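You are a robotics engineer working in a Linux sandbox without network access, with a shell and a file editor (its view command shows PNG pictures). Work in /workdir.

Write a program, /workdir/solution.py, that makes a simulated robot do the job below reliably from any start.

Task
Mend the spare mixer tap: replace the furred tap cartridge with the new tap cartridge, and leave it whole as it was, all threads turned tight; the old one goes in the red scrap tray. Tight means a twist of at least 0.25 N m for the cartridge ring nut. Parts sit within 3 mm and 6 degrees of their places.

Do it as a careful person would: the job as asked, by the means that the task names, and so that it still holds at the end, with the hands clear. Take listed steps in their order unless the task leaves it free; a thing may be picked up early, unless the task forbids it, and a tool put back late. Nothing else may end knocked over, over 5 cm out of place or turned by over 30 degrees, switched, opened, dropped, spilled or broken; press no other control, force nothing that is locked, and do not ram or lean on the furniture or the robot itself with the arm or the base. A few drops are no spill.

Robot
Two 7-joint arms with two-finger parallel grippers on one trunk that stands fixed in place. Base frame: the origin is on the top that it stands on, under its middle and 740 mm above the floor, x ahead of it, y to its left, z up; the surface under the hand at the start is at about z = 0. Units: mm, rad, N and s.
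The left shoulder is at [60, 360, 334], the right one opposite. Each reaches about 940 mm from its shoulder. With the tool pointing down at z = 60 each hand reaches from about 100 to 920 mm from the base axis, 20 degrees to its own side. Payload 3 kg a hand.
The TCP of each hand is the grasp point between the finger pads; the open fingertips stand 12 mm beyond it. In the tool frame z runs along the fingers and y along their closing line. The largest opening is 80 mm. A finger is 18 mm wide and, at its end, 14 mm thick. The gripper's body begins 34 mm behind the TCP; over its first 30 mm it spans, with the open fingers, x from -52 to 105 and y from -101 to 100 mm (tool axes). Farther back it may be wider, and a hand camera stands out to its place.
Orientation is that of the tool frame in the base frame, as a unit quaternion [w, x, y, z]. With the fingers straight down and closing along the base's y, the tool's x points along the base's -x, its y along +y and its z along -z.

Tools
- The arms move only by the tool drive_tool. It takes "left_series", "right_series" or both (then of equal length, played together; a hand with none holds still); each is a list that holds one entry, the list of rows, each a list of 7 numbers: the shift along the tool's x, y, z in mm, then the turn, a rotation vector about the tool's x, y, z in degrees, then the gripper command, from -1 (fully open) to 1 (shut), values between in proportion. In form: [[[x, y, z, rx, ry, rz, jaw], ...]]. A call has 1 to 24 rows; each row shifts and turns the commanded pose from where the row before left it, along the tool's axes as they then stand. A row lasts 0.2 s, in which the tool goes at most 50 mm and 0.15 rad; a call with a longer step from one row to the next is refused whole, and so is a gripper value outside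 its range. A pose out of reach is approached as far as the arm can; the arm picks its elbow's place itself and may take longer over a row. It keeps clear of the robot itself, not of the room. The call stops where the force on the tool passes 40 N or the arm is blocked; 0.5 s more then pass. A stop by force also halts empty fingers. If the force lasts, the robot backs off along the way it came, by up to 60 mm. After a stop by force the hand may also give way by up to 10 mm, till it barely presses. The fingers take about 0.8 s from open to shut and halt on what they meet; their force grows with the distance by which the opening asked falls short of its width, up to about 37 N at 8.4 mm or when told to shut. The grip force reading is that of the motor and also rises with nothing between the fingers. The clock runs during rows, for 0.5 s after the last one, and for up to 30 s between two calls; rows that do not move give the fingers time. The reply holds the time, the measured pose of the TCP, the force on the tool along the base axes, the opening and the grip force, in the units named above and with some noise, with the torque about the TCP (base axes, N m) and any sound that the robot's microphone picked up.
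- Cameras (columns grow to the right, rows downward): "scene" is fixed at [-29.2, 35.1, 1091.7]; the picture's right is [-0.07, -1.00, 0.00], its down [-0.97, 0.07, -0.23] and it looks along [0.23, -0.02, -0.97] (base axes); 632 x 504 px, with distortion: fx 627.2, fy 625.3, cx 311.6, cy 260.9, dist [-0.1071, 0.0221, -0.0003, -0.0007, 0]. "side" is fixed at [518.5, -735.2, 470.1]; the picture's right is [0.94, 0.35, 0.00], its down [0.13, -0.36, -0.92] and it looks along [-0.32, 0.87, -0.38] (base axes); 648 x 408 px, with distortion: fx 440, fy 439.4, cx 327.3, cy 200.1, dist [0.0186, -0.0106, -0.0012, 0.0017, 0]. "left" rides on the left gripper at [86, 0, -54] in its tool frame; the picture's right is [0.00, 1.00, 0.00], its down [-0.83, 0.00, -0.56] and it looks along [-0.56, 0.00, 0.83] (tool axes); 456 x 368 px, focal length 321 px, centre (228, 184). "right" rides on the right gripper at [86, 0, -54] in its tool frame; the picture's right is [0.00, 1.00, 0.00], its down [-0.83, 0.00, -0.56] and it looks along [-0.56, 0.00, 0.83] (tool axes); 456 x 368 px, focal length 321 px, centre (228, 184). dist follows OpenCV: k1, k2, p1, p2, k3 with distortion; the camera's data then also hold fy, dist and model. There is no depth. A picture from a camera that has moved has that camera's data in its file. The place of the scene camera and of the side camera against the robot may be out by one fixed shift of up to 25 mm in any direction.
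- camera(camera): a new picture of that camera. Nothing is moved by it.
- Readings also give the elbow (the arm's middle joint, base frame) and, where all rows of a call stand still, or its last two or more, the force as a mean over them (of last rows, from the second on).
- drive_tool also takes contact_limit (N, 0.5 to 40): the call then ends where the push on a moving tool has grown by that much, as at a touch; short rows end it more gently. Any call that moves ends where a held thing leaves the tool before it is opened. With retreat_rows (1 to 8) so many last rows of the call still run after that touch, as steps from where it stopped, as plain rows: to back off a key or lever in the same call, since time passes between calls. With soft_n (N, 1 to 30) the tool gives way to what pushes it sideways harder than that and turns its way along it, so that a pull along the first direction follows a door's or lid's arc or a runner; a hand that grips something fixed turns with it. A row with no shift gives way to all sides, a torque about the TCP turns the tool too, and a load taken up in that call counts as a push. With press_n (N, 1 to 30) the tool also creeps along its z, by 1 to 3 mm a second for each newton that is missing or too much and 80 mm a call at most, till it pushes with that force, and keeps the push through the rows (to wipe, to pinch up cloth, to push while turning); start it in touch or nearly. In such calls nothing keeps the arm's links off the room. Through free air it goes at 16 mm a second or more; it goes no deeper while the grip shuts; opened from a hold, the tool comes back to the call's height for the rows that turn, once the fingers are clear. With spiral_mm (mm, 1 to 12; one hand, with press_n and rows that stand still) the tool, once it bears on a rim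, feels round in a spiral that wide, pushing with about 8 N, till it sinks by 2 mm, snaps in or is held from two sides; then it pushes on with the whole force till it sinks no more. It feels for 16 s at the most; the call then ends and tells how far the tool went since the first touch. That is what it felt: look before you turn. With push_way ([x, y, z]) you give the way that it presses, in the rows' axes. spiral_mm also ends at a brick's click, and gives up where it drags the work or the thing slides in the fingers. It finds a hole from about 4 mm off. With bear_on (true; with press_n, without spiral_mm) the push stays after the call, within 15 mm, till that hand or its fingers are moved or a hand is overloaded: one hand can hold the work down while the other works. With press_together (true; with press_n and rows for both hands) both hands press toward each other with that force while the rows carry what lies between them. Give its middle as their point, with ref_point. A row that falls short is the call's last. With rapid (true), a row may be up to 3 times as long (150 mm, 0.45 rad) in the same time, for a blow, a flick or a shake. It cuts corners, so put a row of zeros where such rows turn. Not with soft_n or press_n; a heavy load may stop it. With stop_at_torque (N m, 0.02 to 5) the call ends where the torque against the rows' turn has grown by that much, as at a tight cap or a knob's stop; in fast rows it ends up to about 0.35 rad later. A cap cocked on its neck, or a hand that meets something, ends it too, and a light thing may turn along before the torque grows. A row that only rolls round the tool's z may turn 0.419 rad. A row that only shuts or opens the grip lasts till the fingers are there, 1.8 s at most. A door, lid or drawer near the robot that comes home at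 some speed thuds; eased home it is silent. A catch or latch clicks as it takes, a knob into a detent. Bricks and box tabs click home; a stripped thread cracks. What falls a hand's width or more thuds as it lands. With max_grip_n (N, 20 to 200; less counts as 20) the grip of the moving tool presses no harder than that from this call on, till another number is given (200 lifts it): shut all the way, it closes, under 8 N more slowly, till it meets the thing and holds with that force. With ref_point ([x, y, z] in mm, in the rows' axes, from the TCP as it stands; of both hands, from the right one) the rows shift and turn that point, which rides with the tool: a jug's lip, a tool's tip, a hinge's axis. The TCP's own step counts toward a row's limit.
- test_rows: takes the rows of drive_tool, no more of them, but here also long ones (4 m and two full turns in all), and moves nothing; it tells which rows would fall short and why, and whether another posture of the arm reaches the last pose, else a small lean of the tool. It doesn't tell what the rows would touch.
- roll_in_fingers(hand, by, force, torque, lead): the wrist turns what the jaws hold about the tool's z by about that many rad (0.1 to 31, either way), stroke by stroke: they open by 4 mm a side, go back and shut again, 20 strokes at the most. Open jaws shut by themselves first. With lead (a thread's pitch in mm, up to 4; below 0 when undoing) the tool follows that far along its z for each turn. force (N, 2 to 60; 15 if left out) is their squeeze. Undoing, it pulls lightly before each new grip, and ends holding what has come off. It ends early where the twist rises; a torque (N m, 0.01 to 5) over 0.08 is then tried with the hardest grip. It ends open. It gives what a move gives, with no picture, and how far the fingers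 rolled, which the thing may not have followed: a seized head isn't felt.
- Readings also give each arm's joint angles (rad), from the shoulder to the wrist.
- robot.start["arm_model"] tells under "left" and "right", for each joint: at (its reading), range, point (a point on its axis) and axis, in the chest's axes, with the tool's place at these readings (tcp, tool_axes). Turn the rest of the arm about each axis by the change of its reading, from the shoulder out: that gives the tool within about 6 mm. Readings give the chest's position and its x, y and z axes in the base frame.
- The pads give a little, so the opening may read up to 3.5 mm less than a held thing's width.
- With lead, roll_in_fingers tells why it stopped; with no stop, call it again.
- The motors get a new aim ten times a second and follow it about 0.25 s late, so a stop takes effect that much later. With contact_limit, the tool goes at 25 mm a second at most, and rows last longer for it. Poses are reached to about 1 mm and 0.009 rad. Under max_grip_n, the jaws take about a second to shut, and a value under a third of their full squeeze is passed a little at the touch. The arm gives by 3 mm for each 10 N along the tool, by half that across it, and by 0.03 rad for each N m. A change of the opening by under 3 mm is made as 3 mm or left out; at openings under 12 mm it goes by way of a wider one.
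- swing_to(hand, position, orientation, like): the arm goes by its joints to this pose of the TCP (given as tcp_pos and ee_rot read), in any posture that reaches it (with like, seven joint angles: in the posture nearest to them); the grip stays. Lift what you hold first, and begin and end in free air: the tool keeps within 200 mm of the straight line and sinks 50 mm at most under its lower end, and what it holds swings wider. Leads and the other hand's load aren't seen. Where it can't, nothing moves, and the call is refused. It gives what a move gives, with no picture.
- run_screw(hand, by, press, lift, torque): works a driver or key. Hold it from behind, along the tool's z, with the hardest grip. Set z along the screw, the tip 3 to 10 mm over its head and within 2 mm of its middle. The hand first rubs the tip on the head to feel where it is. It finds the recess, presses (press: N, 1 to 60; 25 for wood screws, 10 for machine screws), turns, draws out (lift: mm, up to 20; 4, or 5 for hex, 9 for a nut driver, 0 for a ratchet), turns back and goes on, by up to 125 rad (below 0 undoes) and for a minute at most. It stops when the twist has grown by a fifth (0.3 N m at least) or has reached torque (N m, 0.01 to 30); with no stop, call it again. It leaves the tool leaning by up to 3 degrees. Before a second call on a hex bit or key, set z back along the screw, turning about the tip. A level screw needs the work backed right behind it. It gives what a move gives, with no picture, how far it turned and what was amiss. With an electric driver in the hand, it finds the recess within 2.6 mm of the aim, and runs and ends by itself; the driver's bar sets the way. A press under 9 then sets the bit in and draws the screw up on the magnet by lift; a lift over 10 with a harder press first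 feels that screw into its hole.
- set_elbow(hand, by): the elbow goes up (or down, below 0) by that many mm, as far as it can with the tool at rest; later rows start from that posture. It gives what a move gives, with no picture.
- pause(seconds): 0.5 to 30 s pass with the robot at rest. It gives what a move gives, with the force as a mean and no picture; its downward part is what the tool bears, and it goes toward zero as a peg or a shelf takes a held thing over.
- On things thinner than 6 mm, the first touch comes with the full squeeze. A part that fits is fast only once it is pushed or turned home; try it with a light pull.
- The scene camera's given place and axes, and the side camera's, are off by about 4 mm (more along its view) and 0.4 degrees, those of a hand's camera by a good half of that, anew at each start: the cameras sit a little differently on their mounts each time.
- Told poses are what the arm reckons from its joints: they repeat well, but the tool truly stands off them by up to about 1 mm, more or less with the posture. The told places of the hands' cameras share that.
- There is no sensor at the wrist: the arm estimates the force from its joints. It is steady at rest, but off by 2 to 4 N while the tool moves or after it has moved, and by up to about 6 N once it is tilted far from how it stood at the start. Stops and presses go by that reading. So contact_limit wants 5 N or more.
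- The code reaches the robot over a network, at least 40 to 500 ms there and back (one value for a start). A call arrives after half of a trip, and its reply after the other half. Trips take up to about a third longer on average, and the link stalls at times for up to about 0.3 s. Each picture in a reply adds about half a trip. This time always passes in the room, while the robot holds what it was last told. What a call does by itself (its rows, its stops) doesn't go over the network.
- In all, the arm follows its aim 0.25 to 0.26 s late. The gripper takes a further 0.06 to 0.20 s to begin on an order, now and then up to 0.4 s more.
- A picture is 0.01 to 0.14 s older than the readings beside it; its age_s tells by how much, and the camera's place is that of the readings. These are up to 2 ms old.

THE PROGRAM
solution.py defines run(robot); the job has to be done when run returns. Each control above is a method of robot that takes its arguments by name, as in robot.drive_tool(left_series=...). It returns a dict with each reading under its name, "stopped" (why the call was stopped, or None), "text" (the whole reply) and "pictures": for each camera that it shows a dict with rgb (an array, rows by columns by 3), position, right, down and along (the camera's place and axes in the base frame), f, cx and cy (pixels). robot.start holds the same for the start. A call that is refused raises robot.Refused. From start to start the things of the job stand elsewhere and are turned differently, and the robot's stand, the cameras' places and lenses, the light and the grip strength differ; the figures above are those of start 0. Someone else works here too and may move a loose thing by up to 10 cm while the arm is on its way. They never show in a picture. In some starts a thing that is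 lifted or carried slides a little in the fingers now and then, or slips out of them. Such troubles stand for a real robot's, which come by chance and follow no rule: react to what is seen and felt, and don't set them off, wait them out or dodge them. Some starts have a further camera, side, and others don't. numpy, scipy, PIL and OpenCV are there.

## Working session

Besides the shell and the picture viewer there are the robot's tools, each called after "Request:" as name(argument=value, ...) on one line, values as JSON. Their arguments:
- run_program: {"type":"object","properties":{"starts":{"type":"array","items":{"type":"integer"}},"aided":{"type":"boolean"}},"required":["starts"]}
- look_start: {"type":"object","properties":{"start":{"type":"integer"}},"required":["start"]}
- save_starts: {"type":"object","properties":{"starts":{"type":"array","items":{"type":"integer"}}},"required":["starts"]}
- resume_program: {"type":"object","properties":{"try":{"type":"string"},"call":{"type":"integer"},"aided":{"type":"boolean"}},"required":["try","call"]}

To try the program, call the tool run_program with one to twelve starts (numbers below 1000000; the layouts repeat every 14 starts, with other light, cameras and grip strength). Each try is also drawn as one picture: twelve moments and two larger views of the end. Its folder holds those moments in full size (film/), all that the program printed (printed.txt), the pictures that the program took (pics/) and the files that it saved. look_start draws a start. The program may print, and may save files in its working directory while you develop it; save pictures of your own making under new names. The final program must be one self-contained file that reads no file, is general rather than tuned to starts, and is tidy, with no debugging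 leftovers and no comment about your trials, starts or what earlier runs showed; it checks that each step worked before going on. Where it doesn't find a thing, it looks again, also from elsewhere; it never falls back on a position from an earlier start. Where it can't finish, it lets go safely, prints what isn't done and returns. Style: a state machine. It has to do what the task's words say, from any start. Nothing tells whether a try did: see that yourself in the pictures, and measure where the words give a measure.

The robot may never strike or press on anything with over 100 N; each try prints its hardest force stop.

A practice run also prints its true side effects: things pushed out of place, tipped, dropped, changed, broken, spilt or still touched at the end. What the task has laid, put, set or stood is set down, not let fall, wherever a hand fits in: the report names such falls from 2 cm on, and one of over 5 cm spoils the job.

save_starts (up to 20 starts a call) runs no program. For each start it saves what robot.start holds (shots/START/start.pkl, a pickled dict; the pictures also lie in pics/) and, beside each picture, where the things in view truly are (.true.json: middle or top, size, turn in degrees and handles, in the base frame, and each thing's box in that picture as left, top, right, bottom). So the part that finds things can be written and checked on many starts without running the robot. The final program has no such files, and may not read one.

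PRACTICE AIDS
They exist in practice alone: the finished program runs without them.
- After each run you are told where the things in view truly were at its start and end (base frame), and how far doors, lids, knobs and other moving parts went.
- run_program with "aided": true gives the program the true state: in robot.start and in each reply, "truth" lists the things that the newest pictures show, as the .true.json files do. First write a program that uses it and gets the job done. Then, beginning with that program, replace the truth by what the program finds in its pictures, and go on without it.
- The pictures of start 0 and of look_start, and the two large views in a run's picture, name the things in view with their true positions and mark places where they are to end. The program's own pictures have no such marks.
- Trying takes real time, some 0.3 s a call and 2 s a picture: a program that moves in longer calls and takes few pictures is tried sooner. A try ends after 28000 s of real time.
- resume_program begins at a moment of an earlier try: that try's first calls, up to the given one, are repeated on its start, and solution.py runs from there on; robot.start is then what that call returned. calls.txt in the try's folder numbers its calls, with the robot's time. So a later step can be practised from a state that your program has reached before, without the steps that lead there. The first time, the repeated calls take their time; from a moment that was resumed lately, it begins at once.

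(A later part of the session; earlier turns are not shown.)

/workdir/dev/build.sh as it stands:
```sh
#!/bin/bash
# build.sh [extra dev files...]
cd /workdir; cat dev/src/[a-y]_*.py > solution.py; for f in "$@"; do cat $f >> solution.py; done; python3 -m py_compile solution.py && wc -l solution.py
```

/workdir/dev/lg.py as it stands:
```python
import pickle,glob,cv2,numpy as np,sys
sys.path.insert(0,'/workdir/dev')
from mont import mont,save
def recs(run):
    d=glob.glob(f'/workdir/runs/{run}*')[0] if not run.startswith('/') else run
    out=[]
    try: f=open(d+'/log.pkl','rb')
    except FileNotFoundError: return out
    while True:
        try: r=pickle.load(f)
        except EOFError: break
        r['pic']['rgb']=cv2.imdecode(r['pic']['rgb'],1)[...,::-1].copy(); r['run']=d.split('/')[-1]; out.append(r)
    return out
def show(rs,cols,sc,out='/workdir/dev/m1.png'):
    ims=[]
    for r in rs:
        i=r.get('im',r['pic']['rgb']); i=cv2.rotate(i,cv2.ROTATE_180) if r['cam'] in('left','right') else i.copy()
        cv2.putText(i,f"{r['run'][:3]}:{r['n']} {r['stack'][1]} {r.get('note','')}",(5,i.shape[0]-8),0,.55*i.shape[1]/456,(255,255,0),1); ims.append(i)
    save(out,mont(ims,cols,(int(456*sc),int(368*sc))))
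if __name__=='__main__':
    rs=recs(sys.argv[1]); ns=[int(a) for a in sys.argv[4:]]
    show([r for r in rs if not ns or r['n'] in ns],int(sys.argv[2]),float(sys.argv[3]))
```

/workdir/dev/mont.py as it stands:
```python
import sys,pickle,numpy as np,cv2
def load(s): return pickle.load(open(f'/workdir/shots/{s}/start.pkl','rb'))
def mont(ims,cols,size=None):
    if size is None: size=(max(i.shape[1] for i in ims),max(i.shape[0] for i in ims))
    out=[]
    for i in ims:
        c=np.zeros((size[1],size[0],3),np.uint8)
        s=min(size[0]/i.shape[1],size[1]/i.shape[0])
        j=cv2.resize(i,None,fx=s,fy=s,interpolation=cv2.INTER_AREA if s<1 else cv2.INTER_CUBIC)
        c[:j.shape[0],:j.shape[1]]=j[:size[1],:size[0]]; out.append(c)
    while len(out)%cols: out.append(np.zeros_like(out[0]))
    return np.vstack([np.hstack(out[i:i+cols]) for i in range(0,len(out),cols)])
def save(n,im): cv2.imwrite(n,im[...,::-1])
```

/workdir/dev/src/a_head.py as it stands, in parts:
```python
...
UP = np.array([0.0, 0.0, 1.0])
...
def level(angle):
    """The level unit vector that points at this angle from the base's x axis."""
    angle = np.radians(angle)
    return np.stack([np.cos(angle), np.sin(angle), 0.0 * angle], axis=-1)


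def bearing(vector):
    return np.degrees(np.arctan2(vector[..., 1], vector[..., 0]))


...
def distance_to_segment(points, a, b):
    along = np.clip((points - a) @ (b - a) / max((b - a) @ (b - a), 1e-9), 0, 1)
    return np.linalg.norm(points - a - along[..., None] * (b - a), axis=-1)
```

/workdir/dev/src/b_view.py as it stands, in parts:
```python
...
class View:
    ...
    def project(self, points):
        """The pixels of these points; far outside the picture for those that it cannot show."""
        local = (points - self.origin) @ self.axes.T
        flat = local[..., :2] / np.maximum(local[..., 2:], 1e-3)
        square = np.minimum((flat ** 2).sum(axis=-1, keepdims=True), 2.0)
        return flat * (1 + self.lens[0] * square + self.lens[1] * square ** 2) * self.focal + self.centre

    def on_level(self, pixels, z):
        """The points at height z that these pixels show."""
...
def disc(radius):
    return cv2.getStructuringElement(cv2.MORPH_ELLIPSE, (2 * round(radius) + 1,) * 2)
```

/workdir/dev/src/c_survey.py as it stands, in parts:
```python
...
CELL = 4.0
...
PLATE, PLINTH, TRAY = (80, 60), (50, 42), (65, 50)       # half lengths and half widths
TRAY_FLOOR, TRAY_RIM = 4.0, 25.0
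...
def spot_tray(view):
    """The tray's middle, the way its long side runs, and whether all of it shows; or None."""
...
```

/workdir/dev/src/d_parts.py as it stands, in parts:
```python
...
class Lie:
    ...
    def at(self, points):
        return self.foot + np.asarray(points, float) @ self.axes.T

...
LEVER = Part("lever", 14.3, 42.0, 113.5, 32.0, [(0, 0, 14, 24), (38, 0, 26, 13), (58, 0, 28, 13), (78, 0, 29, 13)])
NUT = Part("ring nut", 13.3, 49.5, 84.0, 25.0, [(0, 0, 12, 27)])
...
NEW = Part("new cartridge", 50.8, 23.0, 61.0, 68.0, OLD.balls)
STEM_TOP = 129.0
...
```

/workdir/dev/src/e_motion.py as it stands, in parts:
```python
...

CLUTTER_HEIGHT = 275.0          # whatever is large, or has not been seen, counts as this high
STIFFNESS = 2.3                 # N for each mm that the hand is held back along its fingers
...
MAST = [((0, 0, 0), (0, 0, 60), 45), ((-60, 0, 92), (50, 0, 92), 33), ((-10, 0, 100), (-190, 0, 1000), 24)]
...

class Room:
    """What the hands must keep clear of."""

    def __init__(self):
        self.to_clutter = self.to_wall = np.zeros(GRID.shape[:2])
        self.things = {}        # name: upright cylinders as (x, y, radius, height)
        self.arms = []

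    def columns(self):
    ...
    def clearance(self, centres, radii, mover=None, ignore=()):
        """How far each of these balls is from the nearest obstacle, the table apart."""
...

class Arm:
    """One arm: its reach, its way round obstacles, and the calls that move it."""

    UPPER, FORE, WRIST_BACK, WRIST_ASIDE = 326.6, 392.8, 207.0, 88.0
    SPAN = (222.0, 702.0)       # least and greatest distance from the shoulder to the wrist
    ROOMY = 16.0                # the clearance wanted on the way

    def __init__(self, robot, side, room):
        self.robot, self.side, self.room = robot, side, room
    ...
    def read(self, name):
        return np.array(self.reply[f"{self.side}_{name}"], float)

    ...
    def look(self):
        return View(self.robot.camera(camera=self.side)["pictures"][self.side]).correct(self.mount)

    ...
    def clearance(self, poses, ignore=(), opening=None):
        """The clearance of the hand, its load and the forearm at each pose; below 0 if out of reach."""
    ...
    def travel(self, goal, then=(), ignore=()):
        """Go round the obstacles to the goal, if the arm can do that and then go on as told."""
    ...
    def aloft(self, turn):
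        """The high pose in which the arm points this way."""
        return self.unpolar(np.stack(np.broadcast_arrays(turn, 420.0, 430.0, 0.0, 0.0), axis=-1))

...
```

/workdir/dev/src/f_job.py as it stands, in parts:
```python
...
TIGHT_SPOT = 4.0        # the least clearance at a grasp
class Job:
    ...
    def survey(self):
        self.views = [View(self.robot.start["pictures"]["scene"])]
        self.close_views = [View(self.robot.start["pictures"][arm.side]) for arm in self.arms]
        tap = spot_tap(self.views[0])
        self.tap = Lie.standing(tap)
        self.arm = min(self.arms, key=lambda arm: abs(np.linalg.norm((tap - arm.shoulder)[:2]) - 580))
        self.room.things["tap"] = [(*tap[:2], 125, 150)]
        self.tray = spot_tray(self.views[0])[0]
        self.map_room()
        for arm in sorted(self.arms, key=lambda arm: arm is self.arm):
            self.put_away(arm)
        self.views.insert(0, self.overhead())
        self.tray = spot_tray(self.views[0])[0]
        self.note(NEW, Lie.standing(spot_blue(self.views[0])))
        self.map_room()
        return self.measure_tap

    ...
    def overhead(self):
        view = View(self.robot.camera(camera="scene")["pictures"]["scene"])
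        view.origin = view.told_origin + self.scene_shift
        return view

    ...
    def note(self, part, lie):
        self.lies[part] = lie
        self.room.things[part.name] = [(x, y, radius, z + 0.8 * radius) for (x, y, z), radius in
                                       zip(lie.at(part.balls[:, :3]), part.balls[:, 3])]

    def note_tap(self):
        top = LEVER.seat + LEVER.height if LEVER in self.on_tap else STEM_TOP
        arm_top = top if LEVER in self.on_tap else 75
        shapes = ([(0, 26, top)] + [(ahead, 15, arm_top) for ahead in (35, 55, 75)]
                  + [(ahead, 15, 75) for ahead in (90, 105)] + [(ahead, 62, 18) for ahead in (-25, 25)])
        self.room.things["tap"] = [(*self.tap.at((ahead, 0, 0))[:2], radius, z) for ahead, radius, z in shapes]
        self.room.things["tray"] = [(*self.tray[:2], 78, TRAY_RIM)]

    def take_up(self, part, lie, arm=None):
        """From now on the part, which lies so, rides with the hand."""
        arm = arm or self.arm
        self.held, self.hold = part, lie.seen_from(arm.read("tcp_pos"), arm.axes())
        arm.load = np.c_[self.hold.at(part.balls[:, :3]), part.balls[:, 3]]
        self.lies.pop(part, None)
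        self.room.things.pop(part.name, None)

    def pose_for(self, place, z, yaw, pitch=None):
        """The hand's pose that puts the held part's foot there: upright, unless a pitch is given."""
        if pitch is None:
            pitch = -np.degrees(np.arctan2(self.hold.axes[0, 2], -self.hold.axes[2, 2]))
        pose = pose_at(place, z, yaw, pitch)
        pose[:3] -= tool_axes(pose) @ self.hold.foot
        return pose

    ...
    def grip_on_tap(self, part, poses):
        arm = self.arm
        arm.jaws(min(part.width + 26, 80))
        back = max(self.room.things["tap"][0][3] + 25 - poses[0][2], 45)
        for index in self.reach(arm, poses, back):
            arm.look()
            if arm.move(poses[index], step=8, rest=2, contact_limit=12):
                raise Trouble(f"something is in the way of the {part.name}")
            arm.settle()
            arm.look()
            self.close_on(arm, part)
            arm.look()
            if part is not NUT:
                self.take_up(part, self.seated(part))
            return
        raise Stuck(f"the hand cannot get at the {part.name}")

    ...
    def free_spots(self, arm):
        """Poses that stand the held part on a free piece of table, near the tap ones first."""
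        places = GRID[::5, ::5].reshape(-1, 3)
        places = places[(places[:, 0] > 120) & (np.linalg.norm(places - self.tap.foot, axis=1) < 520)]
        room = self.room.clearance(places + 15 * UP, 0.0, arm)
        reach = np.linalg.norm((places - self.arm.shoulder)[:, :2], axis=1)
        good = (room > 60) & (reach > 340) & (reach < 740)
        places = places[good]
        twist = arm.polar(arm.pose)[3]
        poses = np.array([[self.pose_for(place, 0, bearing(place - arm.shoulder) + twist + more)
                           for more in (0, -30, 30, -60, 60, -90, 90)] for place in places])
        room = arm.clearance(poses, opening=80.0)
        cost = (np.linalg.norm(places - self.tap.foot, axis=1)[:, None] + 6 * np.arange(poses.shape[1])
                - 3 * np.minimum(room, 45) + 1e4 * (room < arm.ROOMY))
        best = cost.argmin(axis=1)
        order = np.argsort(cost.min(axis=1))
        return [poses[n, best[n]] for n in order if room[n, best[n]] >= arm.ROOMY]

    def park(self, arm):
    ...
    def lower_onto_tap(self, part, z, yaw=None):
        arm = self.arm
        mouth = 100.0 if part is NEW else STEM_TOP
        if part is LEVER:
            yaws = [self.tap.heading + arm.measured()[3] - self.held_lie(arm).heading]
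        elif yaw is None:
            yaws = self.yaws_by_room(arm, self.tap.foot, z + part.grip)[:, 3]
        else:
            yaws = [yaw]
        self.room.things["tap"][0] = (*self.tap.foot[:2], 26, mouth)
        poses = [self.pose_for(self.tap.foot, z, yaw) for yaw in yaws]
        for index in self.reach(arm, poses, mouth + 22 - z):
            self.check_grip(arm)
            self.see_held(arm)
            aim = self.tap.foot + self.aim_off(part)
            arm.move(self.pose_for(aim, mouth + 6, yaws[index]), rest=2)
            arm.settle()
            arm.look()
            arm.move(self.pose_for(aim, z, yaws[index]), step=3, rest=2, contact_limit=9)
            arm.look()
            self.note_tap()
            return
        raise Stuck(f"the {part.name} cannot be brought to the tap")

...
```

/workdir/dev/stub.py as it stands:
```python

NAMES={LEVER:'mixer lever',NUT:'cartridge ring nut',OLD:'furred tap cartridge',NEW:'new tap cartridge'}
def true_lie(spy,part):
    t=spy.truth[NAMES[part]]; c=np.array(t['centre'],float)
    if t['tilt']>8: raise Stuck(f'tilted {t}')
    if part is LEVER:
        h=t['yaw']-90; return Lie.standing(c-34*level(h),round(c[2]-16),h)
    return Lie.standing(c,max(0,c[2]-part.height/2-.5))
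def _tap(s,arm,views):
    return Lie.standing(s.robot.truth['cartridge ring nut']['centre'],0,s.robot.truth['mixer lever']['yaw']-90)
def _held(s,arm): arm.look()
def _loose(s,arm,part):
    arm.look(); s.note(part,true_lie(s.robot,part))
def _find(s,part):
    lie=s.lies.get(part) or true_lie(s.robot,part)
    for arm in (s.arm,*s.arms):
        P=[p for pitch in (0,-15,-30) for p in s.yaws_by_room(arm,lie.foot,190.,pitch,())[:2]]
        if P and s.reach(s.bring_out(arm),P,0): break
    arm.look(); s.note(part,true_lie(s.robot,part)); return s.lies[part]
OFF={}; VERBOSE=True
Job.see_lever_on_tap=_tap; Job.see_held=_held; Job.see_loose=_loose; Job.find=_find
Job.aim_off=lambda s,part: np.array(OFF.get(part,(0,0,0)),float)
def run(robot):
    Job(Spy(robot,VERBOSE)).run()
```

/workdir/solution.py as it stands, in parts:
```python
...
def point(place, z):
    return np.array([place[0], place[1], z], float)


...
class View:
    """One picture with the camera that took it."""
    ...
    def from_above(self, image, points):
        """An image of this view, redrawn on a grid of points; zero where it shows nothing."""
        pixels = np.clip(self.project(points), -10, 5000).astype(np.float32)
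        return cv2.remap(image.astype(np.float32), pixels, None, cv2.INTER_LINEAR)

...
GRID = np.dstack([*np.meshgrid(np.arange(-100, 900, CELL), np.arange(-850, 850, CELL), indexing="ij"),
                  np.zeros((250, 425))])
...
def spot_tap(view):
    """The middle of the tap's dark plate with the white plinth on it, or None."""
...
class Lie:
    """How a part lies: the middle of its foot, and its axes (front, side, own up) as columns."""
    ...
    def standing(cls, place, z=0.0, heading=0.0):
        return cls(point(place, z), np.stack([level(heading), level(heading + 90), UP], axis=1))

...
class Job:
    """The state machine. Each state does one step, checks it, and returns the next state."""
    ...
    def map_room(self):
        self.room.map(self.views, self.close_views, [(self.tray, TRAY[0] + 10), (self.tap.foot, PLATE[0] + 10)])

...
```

```bash
cd /workdir; head -22 runs/022_start15/printed.txt | cut -c1-170; cat > dev/t5.py <<'E'
import sys,time; sys.path.insert(0,'/workdir'); sys.path.insert(0,'/workdir/dev')
from solution import *
from mont import *
from lg import recs
class R: pass
rs=recs('022'); r=R(); r.start=load(15); j=Job(r)
j.views=[View(x['pic']) for x in rs if x['cam']=='scene']+[View(r.start['pictures']['scene'])]
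j.close_views=[View(r.start["pictures"][n]) for n in ("left","right")]+[View(x['pic']) for x in rs if x['cam']=='right'][1:6]
j.tap=Lie.standing((354,339),0,45); j.tray=point((162,190),0); j.map_room()
im=np.dstack([j.views[0].from_above(j.views[0].rgb[...,k],GRID) for k in range(3)])
im[j.room.to_clutter==0]=im[j.room.to_clutter==0]*.5+[127,0,0]
im[j.room.to_wall==0]=im[j.room.to_wall==0]*.5+[0,0,127]
im=im.astype(np.uint8)[::-1,::-1].copy()
save('/workdir/dev/m1.png',mont([im,j.views[0].rgb,j.views[1].rgb,cv2.imread('runs/022_start15/film/'+sorted(__import__('os').listdir('runs/022_start15/film'))[-1])[...,::-1]],2,(850,560)))
E
python3 dev/t5.py
```

```text
state survey
  2 drive l t2 [423.4 570.  429.9] 30.3 -0.1 F[0.1 0.9 0.1] Mz0.03 o80.0 g0 q3 0.1  
  3 swing l t3 [423.4 570.  429.7] 30.0 0.0 F[ 0.   0.3 -0.4] Mz-0.07 o80.0 g0 q3 0.0  
  4 drive l t16 [203.3 754.9 429.9] 69.8 0.0 F[ 1.4 -1.3 -0.9] Mz0.05 o80.0 g0 q3 -0.3  
  5 swing l t17 [203.8 754.4 430.3] 69.8 0.0 F[ 0.3 -0.4  1.9] Mz0.03 o80.0 g0 q3 -0.0  
  6 drive l t29 [-84.2 754.5 430.1] 109.7 -0.0 F[0.9 1.  0.1] Mz0.06 o80.0 g0 q3 -0.3  
  7 swing l t31 [-83.5 754.2 429.9] 110.0 0.4 F[ 1.4 -0.3  0.3] Mz-0.02 o80.0 g0 q3 -0.1  
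  8 drive l t43 [-304.2  570.   429.7] 150.0 0.2 F[0.8 0.4 1.1] Mz0.05 o80.0 g0 q3 -0.4  
  9 swing l t44 [-304.1  570.2  429.7] 149.9 0.2 F[ 0.7 -0.1  1.6] Mz0.05 o80.0 g0 q3 -0.1  
  11 drive r t46 [381.2 -89.5 430.2] 40.4 0.1 F[ 0.5  0.2 -0.3] Mz-0.04 o80.0 g0 q3 0.1  
  12 swing r t47 [381.8 -89.6 430.2] 40.2 -0.1 F[-0.4  0.5  0.1] Mz-0.03 o80.0 g0 q3 0.0  
  13 pic scene ['survey', 'run'] new ta [250, 476, 34] -90 0 | cartri [354, 339, 96] 135 0 | mixer  [377, 363, 129] 135 0
state measure_tap
  15 drive r t52 [343.6 342.3 235.1] 68.0 -0.1 F[-1.2 -0.2 -1.6] Mz-0.02 o80.0 g0 q3 0.2  
  16 pic right ['measure_tap', 'run'] new ta [250, 476, 34] -90 0 | cartri [354, 339, 96] 135 0 | mixer  [377, 363, 129] 135 0
  18 drive r t55 [353.7 339.  224.9] -12.7 0.0 F[ 0.7  1.7 -0.3] Mz0.01 o80.0 g0 q3 0.0  
  19 pic right ['measure_tap', 'run'] new ta [250, 476, 34] -90 0 | cartri [354, 339, 96] 135 0 | mixer  [377, 363, 129] 135 0
  21 drive r t59 [353.8 338.7 225.1] 127.3 0.1 F[0.3 0.1 1. ] Mz-0.07 o80.0 g0 q3 0.4  
  22 pic right ['measure_tap', 'run'] new ta [250, 476, 34] -90 0 | cartri [354, 339, 96] 135 0 | mixer  [377, 363, 129] 135 0
  24 drive r t61 [354.3 339.  166.2] 127.0 0.1 F[-2.1  0.9  0.7] Mz-0.04 o80.0 g0 q3 0.4  
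  25 pic right ['measure_tap', 'run'] new ta [250, 476, 34] -90 0 | cartri [354, 339, 96] 135 0 | mixer  [377, 363, 129] 135 0
  27 drive r t63 [353.6 339.4 165.9] 57.1 0.1 F[-0.8  0.6  1.1] Mz-0.03 o80.0 g0 q3 0.2  
```

View /workdir/dev/m1.png

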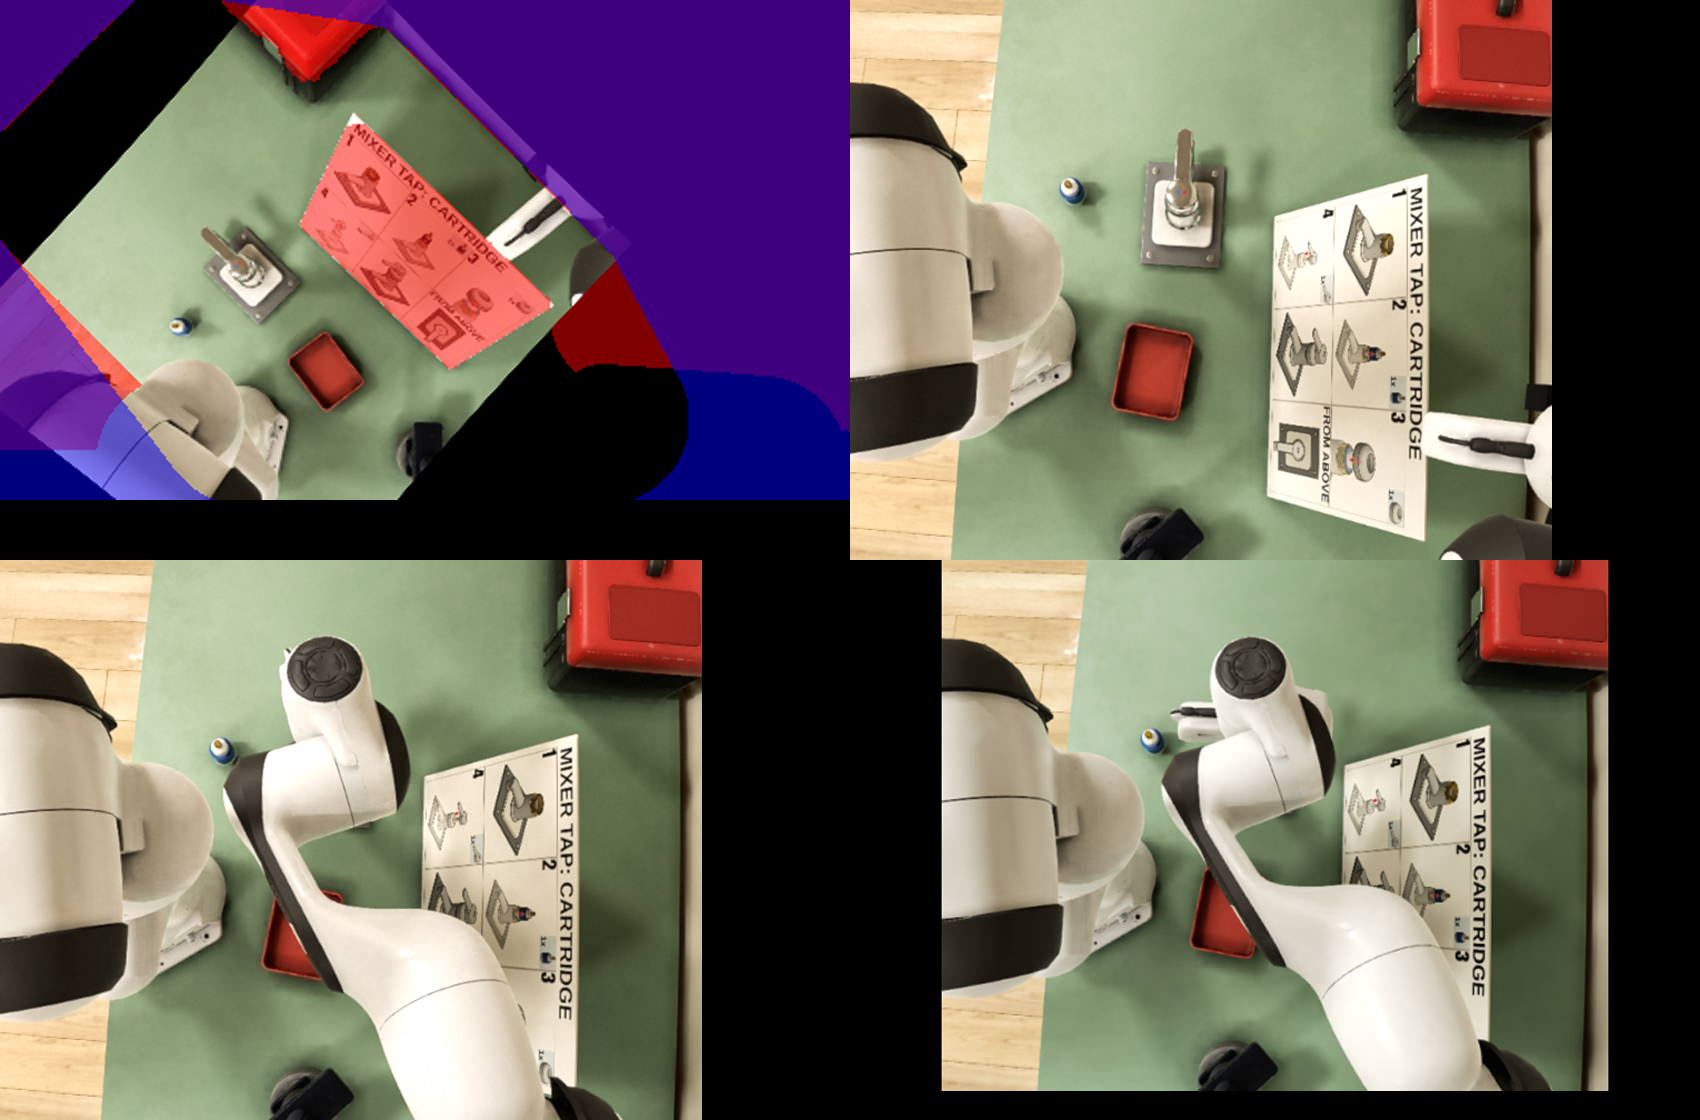

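```bash
cd /workdir; cat >> dev/t5.py <<'E'
L,A=j.arms; j.arm=A; L.pose=L.aloft(150.); j.on_tap.discard(LEVER); j.note_tap(); j.note(NEW,Lie.standing((250,476)))
places=GRID[::3,::3]; 
for part in (LEVER,NUT):
    A.load=np.array([(-b[0],b[1],part.grip-b[2],b[3]) for b in part.balls])
    best=np.full(places.shape[:2],-99.); 
    sel=(places[...,0]>60)&(places[...,0]<600)&(places[...,1]>-200)&(places[...,1]<500)
    P=places[sel]; res=[]
    for tw in range(-180,180,15):
        poses=np.c_[P[:,:2],np.full(len(P),part.grip),bearing(P-A.shoulder)+tw,np.zeros(len(P))]
        res.append(A.clearance(poses,opening=70.))
    best[sel]=np.max(res,axis=0)
    print(part.name); print('     '+' '.join(f'{y:3.0f}' for y in places[0,:,1][::-1] if -50<y<480)) 
    for i in range(len(places))[::-2]:
        if 60<places[i,0,0]<520: print(f'{places[i,0,0]:4.0f}',' '.join((f'{v:3.0f}' if v>0 else '  .') for v,y in zip(best[i,::-1],places[0,::-1,1]) if -50<y<480))
E
python3 dev/t5.py
```

```text
lever
     470 458 446 434 422 410 398 386 374 362 350 338 326 314 302 290 278 266 254 242 230 218 206 194 182 170 158 146 134 122 110  98  86  74  62  50  38  26  14   2 -10 -22 -34 -46
 512   .   .   .   .   .   .   .   .   .   .   .   .   .   .   .   .   .   .   .   .   .   .   .   .   .   .   .   .   .   .   .   .   .   .   .   .   .   .   .   .   .   .   .   .
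 488   .   .   .   .   .   .   .   .   .   .   .   .   .   .   .   .   .   .   .   .   .   .   .   .   .   .   .   .   .   .   .   .   .   .   .   .   .   .   .   .   .   .   .   .
 464   .   .   .   .   .   .   .   .   .   .   .   .   .   .   .   .   .   .   .   .   .   .   .   .   .   .   .   .   .   .   .   .   .   .   .   .   .   .   .   .   .   .   .   .
 440   .   .   .   .   .   .   .   .   .   .   .   .   .   .   .   .   .   .   .   .   .   .   .   .   .   .   .   .   .   .   .   .   .   .   .   .   .   .   .   .   .   .   .   .
 416   .   .   .   .   .   .   .   .   .   .   .   .   .   .   .   .   .   .   .   .   .   .   .   .   .   .   .   .   .   .   .   .   .   .   .   .   .   .   .   .   .   .   .   .
 392   .   .   .   .   .   .   .   .   .   .   .   .   .   .   .   .   .   .   .   .   .   .   .   .   .   .   .   .   .   .   .   .   .   .   .   .   .   .   .   .   .   .   .   .
 368   .   .   .   .   .   .   .   .   .   .   .   .   .   .   .   .   .   .   .   .   .   .   .   .   .   .   .   .   .   .   .   .   .   .   .   .   .   .   .   .   .   .   .   .
 344   .   .   .   .   .   .   .   .   .   .   .   .   .   .   .   .   .   .   .   .   .   .   .   .   .   .   .   .   .   .   .   .   .   .   .   .   .   .   .   .   .   .   .   .
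 320   .   .   .   .   .   .   .   .   .   .   .   .   .   .   .   .   .   .   .   .   .   .   .   .   .   .   .   .   .   .   .   .   .   .   .   .   .   .   .   .   .   .   .   .
 296   .   .   .   .   .   .   .   .   .   .   .   .   .   .   .   .   .   .   .   .   .   .   .   .   .   .   .   .   .   .   .   .   .   .   .   .   .   .   .   .   .   .   .   .
 272   .   .   .   .   .   .   .   .   .   .   .   .   .   .   .   .   .   .   1   .   .   .   .   .   .   .   .   .   .   .   .   .   .   .   .   .   .   .   .   .   .   .   .   .
 248   .   .   .   .   .   .   .   2   2   9   7   4   2   3   4   7   .   .   .   .   .   .   .   .   .   .   .   .   .   .   .   .   .   .   .   .   .   .   .   .   .   .   .   .
 224   .   .   .   .   .   .   4   6   7   7   4   5  10   5   1   .   .   .   .   .   .   .   .   .   .   .   .   .   .   .   .   .   .   .   .   .   .   .   .   .   .   .   .   .
 200   .   .   .   .   .   .   .   .   .   .   .   .   .   .   .   .   .   .   .   .   .   .   .   .   .   .   .   .   .   .   .   .   .   .   .   .   .   .   .   .   .   .   .   .
 176   .   .   .   .   .   .   .   .   .   .   .   .   .   .   .   .   .   .   .   .   .   .   .   .   .   .   .   .   .   .   .   .   .   .   .   .   .   .   .   .   .   .   .   .
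 152   .   .   .   .   .   .   .   .   .   .   .   .   .   .   .   .   .   .   .   .   .   .   .   .   .   .   .   .   .   .   .   .   .   .   .   .   .   .   .   .   .   .   .   .
 128   .   .   .   .   .   .   .   .   .   .   .   .   .   .   .   .   .   .   .   .   .   .   .   .   .   .   .   .   .   .   .   .   .   .   .   .   .   .   .   .   .   .   .   .
 104   .   .   .   .   .   .   .   .   .   .   .   .   .   .   .   .   .   .   .   .   .   .   .   .   .   .   .   .   .   .   .   7  15   6   .   .   .   .   .   .   .   .   .   .
  80   .   .   .   .   .   .   .   .   .   .   .   .   .   .   .   .   .   .   .   .   .   .   .   .   .   .   .   .   .   5   9   7   .   .   .   .   .   .   .   .   .   .   .   .
ring nut
     470 458 446 434 422 410 398 386 374 362 350 338 326 314 302 290 278 266 254 242 230 218 206 194 182 170 158 146 134 122 110  98  86  74  62  50  38  26  14   2 -10 -22 -34 -46
 512   .   .   .   .   .   .   .   .   .   .   .   .   .   .   .   .   .   .   .   .   .   .   .   .   .   .   .   .   .   .   .   .   .   .   .   .   .   .   .   .   .   .   .   .
 488   .   .   .   .   .   .   .   .   .   .   .   .   .   .   .   .   .   .   .   .   .   .   .   .   .   .   .   .   .   .   .   .   .   .   .   .   .   .   .   .   .   .   .   .
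 464   .   .   .   .   .   .   .   .   .   .   .   .   .   .   .   .   .   .   .   .   .   .   .   .   .   .   .   .   .   .   .   .   .   .   .   .   .   .   .   .   .   .   .   .
 440   .   .   .   .   .   .   .   .   .   .   .   .   .   .   .   .   .   .   .   .   .   .   .   .   .   .   .   .   .   .   .   .   .   .   .   .   .   .   .   .   .   .   .   .
 416   .   .   .   .   .   .   .   .   .   .   .   .   .   .   .   .   .   .   .   .   .   .   .   .   .   .   .   .   .   .   .   .   .   .   .   .   .   .   .   .   .   .   .   .
 392   .   .   .   .   .   .   .   .   .   .   .   .   .   .   .   .   .   .   .   .   .   .   .   .   .   .   .   .   .   .   .   .   .   .   .   .   .   .   .   .   .   .   .   .
 368   .   .   .   .   .   .   .   .   .   .   .   .   .   .   .   .   .   .   .   .   .   .   .   .   .   .   .   .   .   .   .   .   .   .   .   .   .   .   .   .   .   .   .   .
 344   .   .   .   .   .   .   .   .   .   .   .   .   .   .   .   .   .   .   .   .   .   .   .   .   .   .   .   .   .   .   .   .   .   .   .   .   .   .   .   .   .   .   .   .
 320   .   .   .   .   .   .   .   .   .   .   .   .   .   .   .   .   .   .   .   .   .   .   .   .   .   .   .   .   .   .   .   .   .   .   .   .   .   .   .   .   .   .   .   .
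 296   .   .   .   .   .   .   .   .   .   .   .   .   .   .   .   .   .   .   .   .   .   .   .   .   .   .   .   .   .   .   .   .   .   .   .   .   .   .   .   .   .   .   .   .
 272   .   .   .   .   .   .   .   2   .   .   .   .   .   .   .   .   .   .   4   3   .   .   .   .   .   .   .   .   .   .   .   .   .   .   .   .   .   .   .   .   .   .   .   .
 248   .   .   .   .   .   .   .   3   2   8   4   1   .   .   1   5   9  10   2   .   .   .   .   .   .   .   .   .   .   .   .   .   .   .   .   .   .   .   .   .   .   .   .   .
 224   .   .   .   .   .   .  12  17  13  11  12  15  12  10  10  10   3   .   .   .   .   .   .   .   .   .   .   .   .   .   .   .   .   .   .   .   .   .   .   .   .   .   .   .
 200   .   .   .   .   .   .  12   9   8   7   8   9   5   .   .   .   .   .   .   .   .   .   .   .   .   .   .   .   .   .   .   .   .   .   .   .   .   .   .   .   .   .   .   .
 176   .   .   .   .   .   .   .   .   .   .   .   .   .   .   .   .   .   .   .   .   .   .   .   .   .   .   .   .   .   .   .   .   .   .   .   .   .   .   .   .   .   .   .   .
 152   .   .   .   .   .   .   .   .   .   .   .   .   .   .   .   .   .   .   .   .   .   .   .   .   .   .   .   .   .   .   .   .   .   .   .   .   .   .   .   .   .   .   .   .
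 128   .   .   .   .   .   .   .   .   .   .   .   .   .   .   .   .   .   .   .   .   .   .   .   .   .   .   .   .   .   .   .   .   .   .   .   .   .   .   .   .   .   .   .   .
 104   .   .   .   .   .   .   .   .   .   .   .   .   .   .   .   .   .   .   .   .   .   .   .   .   .   .   .   .   .   .   .   4  14   8   .   .   .   .   .   .   .   .   .   .
  80   .   .   .   .   .   .   .   .   .   .   .   .   .   .   .   .   .   .   .   .   .   .   .   .   .   .   .   .   .   2  10  18   7   .   .   .   .   .   .   .   .   .   .   .
```

```bash
cd /workdir; python3 - <<'E'
p='dev/src/e_motion.py'; s=open(p).read()
old=s[s.index('class Room:'):s.index('class Arm:')]
new='''def block(place, height, radius, heading=0.0, half=(0.0, 0.0)):
    """An upright box with rounded corners; with no half length and half width, a cylinder."""
    return point(place, 0), level(heading + np.array([0.0, 90.0])), np.array(half, float), radius, height


class Room:
    """What the hands must keep clear of."""

    def __init__(self):
        self.to_wall = np.zeros(GRID.shape[:2])
        self.to_clutter = np.zeros((len(LAYERS), *GRID.shape[:2]))
        self.things = {}        # name: blocks
        self.arms = []

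    def columns(self):
        return MAST + [(point(arm.shoulder, 0), point(arm.shoulder, z), radius)
                       for arm in self.arms for z, radius in ((70, 82), (334, 60))]

    def map(self, overhead, close, small):
        """Map the large things and the walls. Space is free where a view shows the table through it."""
        def shows_table(view, z=0.0):
            return view.from_above(view.table, GRID + z * UP) > 0.9

        def around(place, radius):
            return np.linalg.norm(GRID - point(place, 0), axis=2) < radius

        seen = np.any([shows_table(view) for view in overhead], axis=0)
        hidden = [(overhead[0].on_level(overhead[0].project(point(arm.shoulder, z)), 0), 110 + z / 6)
                  for arm in self.arms for z in range(0, 420, 30)]
        free = np.any([seen, GRID[..., 0] < 0] + [around(*patch) for patch in small + hidden], axis=0)
        solid = cv2.morphologyEx((~free).astype(np.uint8), cv2.MORPH_CLOSE, disc(3))
        large = cv2.dilate(cv2.morphologyEx(solid, cv2.MORPH_OPEN, disc(90 / CELL)), disc(44 / CELL)) & solid
        empty = [np.any([large == 0] + [shows_table(view, z) for view in overhead + close], axis=0) for z in LAYERS]
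        self.to_clutter = ndimage.distance_transform_edt(empty, sampling=(LAYERS[1], CELL, CELL))

        for view in close:
            seen |= shows_table(view) & around(view.origin, 1.3 * view.origin[2])
        inside = cv2.morphologyEx(seen.astype(np.uint8), cv2.MORPH_OPEN, disc(6)).astype(bool)
        for arm in self.arms:
            inside |= around(arm.shoulder, 170) | around(arm.home, 140)
        hull = cv2.convexHull(np.argwhere(inside)[:, ::-1].astype(np.int32))
        self.to_wall = ndimage.distance_transform_edt(cv2.fillConvexPoly(np.zeros_like(solid), hull, 1)) * CELL - 20

    def clearance(self, centres, radii, mover=None, ignore=()):
        """How far each of these balls is from the nearest obstacle, the table apart."""
        z = centres[..., 2]
        cells = np.array([z / LAYERS[1], *np.moveaxis((centres - GRID[0, 0])[..., :2] / CELL, -1, 0)])
        gap = np.hypot(ndimage.map_coordinates(self.to_clutter, cells, order=1, mode="nearest"),
                       np.maximum(z - LAYERS[-1], 0))
        gap = np.minimum(gap, ndimage.map_coordinates(self.to_wall, cells[1:], order=1, mode="nearest"))
        for name, blocks in self.things.items():
            for middle, axes, half, radius, height in () if name in ignore else blocks:
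                aside = np.linalg.norm(np.maximum(abs((centres - middle) @ axes.T) - half, 0), axis=-1)
                gap = np.minimum(gap, np.hypot(np.maximum(aside - radius, 0), np.maximum(z - height, 0)))
        limbs = [limb for arm in self.arms if arm is not mover for limb in arm.limbs()]
        for a, b, radius in self.columns() + limbs:
            gap = np.minimum(gap, distance_to_segment(centres, np.array(a, float), np.array(b, float)) - radius)
        return gap - radii


'''
s=s.replace(old,new)
s=s.replace("CLUTTER_HEIGHT = 275.0          # whatever is large, or has not been seen, counts as this high","LAYERS = np.linspace(0, 275, 16)        # whatever is large and has not been seen past counts as this high")
open(p,'w').write(s)
p='dev/src/f_job.py'; s=open(p).read()
s=s.replace('self.room.things["tap"] = [(*tap[:2], 125, 150)]','self.room.things["tap"] = [block(tap, 150, 125)]')
s=s.replace('''        self.tray = spot_tray(self.views[0])[0]
        self.note(NEW''','''        self.tray, self.tray_angle, _ = spot_tray(self.views[0])
        arm = self.arm
        rest = arm.pose
        for twist in (0, 1.6 * arm.twist_middle):
            if arm.travel(rest + [0, 0, 0, twist, 0]):
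                self.close_views.append(arm.look())
        self.note(NEW''')
s=s.replace('''[(x, y, radius, z + 0.8 * radius) for (x, y, z), radius in
                                       zip(lie.at(part.balls[:, :3]), part.balls[:, 3])]''','''[block(centre, centre[2] + 0.7 * radius, radius) for centre, radius in
                                       zip(lie.at(part.balls[:, :3]), part.balls[:, 3])]''')
old=s[s.index('    def note_tap(self):'):s.index('    def take_up')]
new='''    def note_tap(self, top=None):
        tap = self.tap
        self.top = top or (LEVER.seat + LEVER.height if LEVER in self.on_tap else STEM_TOP)
        self.room.things["tap"] = [block(tap.foot, self.top, 26), block(tap.foot, 8, 0, tap.heading, PLATE),
                                   block(tap.foot, 20, 0, tap.heading, PLINTH),
                                   block(tap.at((55, 0, 0)), 75, 15, tap.heading, (50, 0))]
        if LEVER in self.on_tap:
            self.room.things["tap"].append(block(tap.at((40, 0, 0)), self.top, 13, tap.heading, (38, 0)))
        self.room.things["tray"] = [block(self.tray, TRAY_RIM, 12, self.tray_angle, np.array(TRAY) - 10)]

'''
s=s.replace(old,new)
s=s.replace('self.room.things["tap"][0][3]','self.top').replace('''        self.room.things["tap"][0] = (*self.tap.foot[:2], 26, mouth)
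''','''        self.note_tap(mouth)
''')
s=s.replace("good = (room > 60) & (reach > 340) & (reach < 740)","good = (room > 34) & (reach > 320) & (reach < 780)").replace("places[:, 0] > 120","places[:, 0] > 80").replace("GRID[::5, ::5]","GRID[::4, ::4]")
s=s.replace('''        poses = np.array([[self.pose_for(place, 0, bearing(place - arm.shoulder) + twist + more)
                           for more in (0, -30, 30, -60, 60, -90, 90)] for place in places])
        room = arm.clearance(poses, opening=80.0)
        cost = (np.linalg.norm(places - self.tap.foot, axis=1)[:, None] + 6 * np.arange(poses.shape[1])
                - 3 * np.minimum(room, 45) + 1e4 * (room < arm.ROOMY))
        best = cost.argmin(axis=1)
        order = np.argsort(cost.min(axis=1))
        return [poses[n, best[n]] for n in order if room[n, best[n]] >= arm.ROOMY]
''','''        turns = np.arange(-180, 180, 20)
        poses = np.array([[self.pose_for(place, 0, bearing(place - arm.shoulder) + twist + more)
                           for more in turns] for place in places])
        room = arm.clearance(poses, opening=min(self.held.width + 26, 80))
        cost = (np.linalg.norm(places - self.tap.foot, axis=1)[:, None] + 0.4 * abs(turns)
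                - 3 * np.minimum(room, 45) - 20 * np.minimum(room, 20))
        best = cost.argmin(axis=1)
        order = np.argsort(cost.min(axis=1))
        print("spots", len(places), [(poses[n, best[n]], round(room[n, best[n]])) for n in order[:2]])
        return [poses[n, best[n]] for n in order if room[n, best[n]] >= 2 * TIGHT_SPOT]
''')
open(p,'w').write(s)
E
dev/build.sh dev/log.py dev/stub.py
```

```text
1100 solution.py
```

Request:
run_program(starts=[15], aided=true)

```text
start 15: the program ran to its end; ended at 112 s after 66 calls; force stops 0; side effects: none; picture: runs/023_start15/film.png
truly, at the start (base frame, mm): new tap cartridge middle [250.0, 476.0, 34.0], turned -90.0 degrees; cartridge ring nut middle [354.0, 339.0, 96.0], turned 135.0 degrees; mixer lever middle [377.0, 363.0, 129.0], turned 135.0 degrees; scrap dish top [162.0, 190.0, 4.0], turned 37.0 degrees; leaflet middle [380.0, 26.0, 133.0], turned -134.0 degrees
truly, at the end (base frame, mm): new tap cartridge middle [250.0, 476.0, 34.0], turned -90.0 degrees; cartridge ring nut middle [354.0, 339.0, 96.0], turned 135.0 degrees; mixer lever middle [677.0, 29.0, 16.0], turned 49.0 degrees; furred tap cartridge middle [354.0, 339.0, 95.0], turned 135.0 degrees; scrap dish top [162.0, 190.0, 4.0], turned 37.0 degrees; red scrap tray middle [162.0, 190.0, 13.0], turned 37.0 degrees; leaflet middle [380.0, 26.0, 133.0], turned -134.0 degrees
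truly, parts that move: third socket switch turns from -7 (shut) to 7 (open) degrees: -7 at the start, -7 to -7 on the way, -7 at the end; fourth socket switch turns from -7 (shut) to 7 (open) degrees: 7 at the start, 7 to 7 on the way, 7 at the end; hobby tool box lid turns from 0 (shut) to 105 (open) degrees: -0 at the start, -0 to -0 on the way, -0 at the end
a [250, 476, 34] -90 0 | cartri [354, 339, 96] 135 0 | mixer  [378, 363, 157] 135 0 | furred [354, 339, 95] 135 0
spots 346 [(array([652.8,  62.6,  14.3, -46.7,   0.1]), 23), (array([267.9, 239. ,  14.3,   8.6,   0.1]), 8)]
  50 drive r t85 [354.3 338.7 294.5] 44.9 0.0 F[-0.8  1.2 -3.9] Mz-0.03 o41.9 g39 q3 0.0  
  51 drive r t89 [652.3  62.2 294.6] -46.5 -0.2 F[-1.1 -0.2 -2.1] Mz-0.06 o41.9 g39 q3 -0.3  
  52 drive r t91 [652.7  62.5 109.3] -46.4 -0.0 F[-0.6  1.2 -0.1] Mz0.08 o41.9 g39 q3 -0.3 stopped in row 9 (right hand): the arm was blocked (forearm  ['the right forearm leant on something, up to 50 N', 'stops so far: 1']
lever_off: the right arm was stopped: stopped in row 9 (right hand): the arm was blocked (forearm on something outside); the commanded pose is now the measured one
  53 drive r t93 [652.7  62.8 109.3] -46.4 0.0 F[-0.6  1.2  0.9] Mz0.08 o80.0 g0 q3 -0.3  ['the right forearm leant on something, up to 6 N', 'heard: thud', 'stops so far: 1']
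  54 drive r t94 [652.8  62.6 178.6] -46.4 -0.0 F[-1.6  1.6 -2.4] Mz-0.02 o80.0 g0 q3 -0.3  ['stops so far: 1']
state lever_off
  55 drive r t96 [653.   63.2 179.3] -46.4 0.0 F[-1.6  1.3 -1.9] Mz-0.04 o68.0 g0 q3 -0.3  ['stops so far: 1']
  57 drive r t97 [653.   62.8 319.7] -46.4 0.0 F[-1.7  1.7 -1.4] Mz-0.08 o68.0 g0 q3 -0.3  ['stops so far: 1']
  58 drive r t101 [354.5 339.1 319.6] 45.0 0.0 F[ 0.9  2.2 -1.1] Mz0.06 o68.0 g0 q3 0.1  ['stops so far: 1']
  59 drive r t102 [354.6 339.3 173.2] 44.9 -0.2 F[-0.6  0.3 -1.7] Mz0.01 o68.0 g0 q3 0.1  ['stops so far: 1']
  60 pic right ['grip_on_tap', 'lever_off'] new ta [250, 476, 34] -90 0 | cartri [354, 339, 96] 135 0 | mixer  [677, 29, 16] 49 0 | furred [354, 339, 95] 135 0
  61 drive r t105 [354.7 339.9 128.9] 44.9 -0.2 F[-0.7  1.3 -1.1] Mz0.12 o68.0 g0 q3 0.1  ['stops so far: 1']
  62 drive r t106 [354.  338.9 127.6] 44.9 -0.2 F[-0.4  1.1  0.8] Mz0.08 o68.0 g0 q3 0.1  ['stops so far: 1']
  63 pic right ['grip_on_tap', 'lever_off'] new ta [250, 476, 34] -90 0 | cartri [354, 339, 96] 135 0 | mixer  [677, 29, 16] 49 0 | furred [354, 339, 95] 135 0
  64 drive r t109 [353.5 339.2 127.5] 44.9 0.2 F[-0.7  0.9 -0.8] Mz0.03 o9.0 g39 q3 0.1  ['stops so far: 1']
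lever_off: the fingers closed to 9 mm, not on the lever
  65 drive r t111 [353.5 339.1 127.4] 44.9 0.2 F[-0.7  0.6 -1.4] Mz0.01 o80.0 g0 q3 0.1  ['stops so far: 1']
  66 drive r t112 [353.6 339.2 197.9] 44.9 0.2 F[-1.4  2.1 -2.2] Mz-0.03 o80.0 g0 q3 0.1  ['stops so far: 1']
Not done: lever_off keeps failing
```

```bash
cd /workdir; cat > dev/t5.py <<'E'
import sys,time; sys.path.insert(0,'/workdir'); sys.path.insert(0,'/workdir/dev')
from solution import *
from mont import *
from lg import recs
class R: pass
rs=recs('023'); r=R(); r.start=load(15); j=Job(r)
j.views=[View(x['pic']) for x in rs if x['cam']=='scene']+[View(r.start['pictures']['scene'])]
j.tap=Lie.standing((354,339),0,45); sh=j.tap.foot-spot_tap(j.views[-1]); print('shift',sh)
for v in j.views: v.origin=v.told_origin+sh
j.close_views=[View(r.start["pictures"][n]) for n in ("left","right")]+[View(x['pic']) for x in rs if x['cam']=='right'][:8]
j.tray=point((162,190),0); j.tray_angle=spot_tray(j.views[0])[1]; t=time.time(); j.map_room(); print(time.time()-t)
ims=[]
for k in (0,4,8,12,14):
    im=np.dstack([j.views[0].from_above(j.views[0].rgb[...,c],GRID) for c in range(3)])
    m=j.room.to_clutter[k]==0; im[m]=im[m]*.5+[127,0,0]
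    d=-96+192*LAYERS[k]/265; c=point((380,26),0)+d*level(-44)
    a,b=[tuple(((c+s*210*level(46)-GRID[0,0])[1::-1]/CELL).astype(int)) for s in (-1,1)]
    im=im.astype(np.uint8); cv2.line(im,a,b,(255,255,0),1)
    ims.append(im[::-1,::-1][40:,40:300].copy())
ims+=[cv2.rotate(v.rgb,cv2.ROTATE_180) for v in j.close_views[2:5]]
save('/workdir/dev/m1.png',mont(ims,4,(456,368)))
E
python3 dev/t5.py
```

```text
shift [10. -3.  0.]
1.5056216716766357
```

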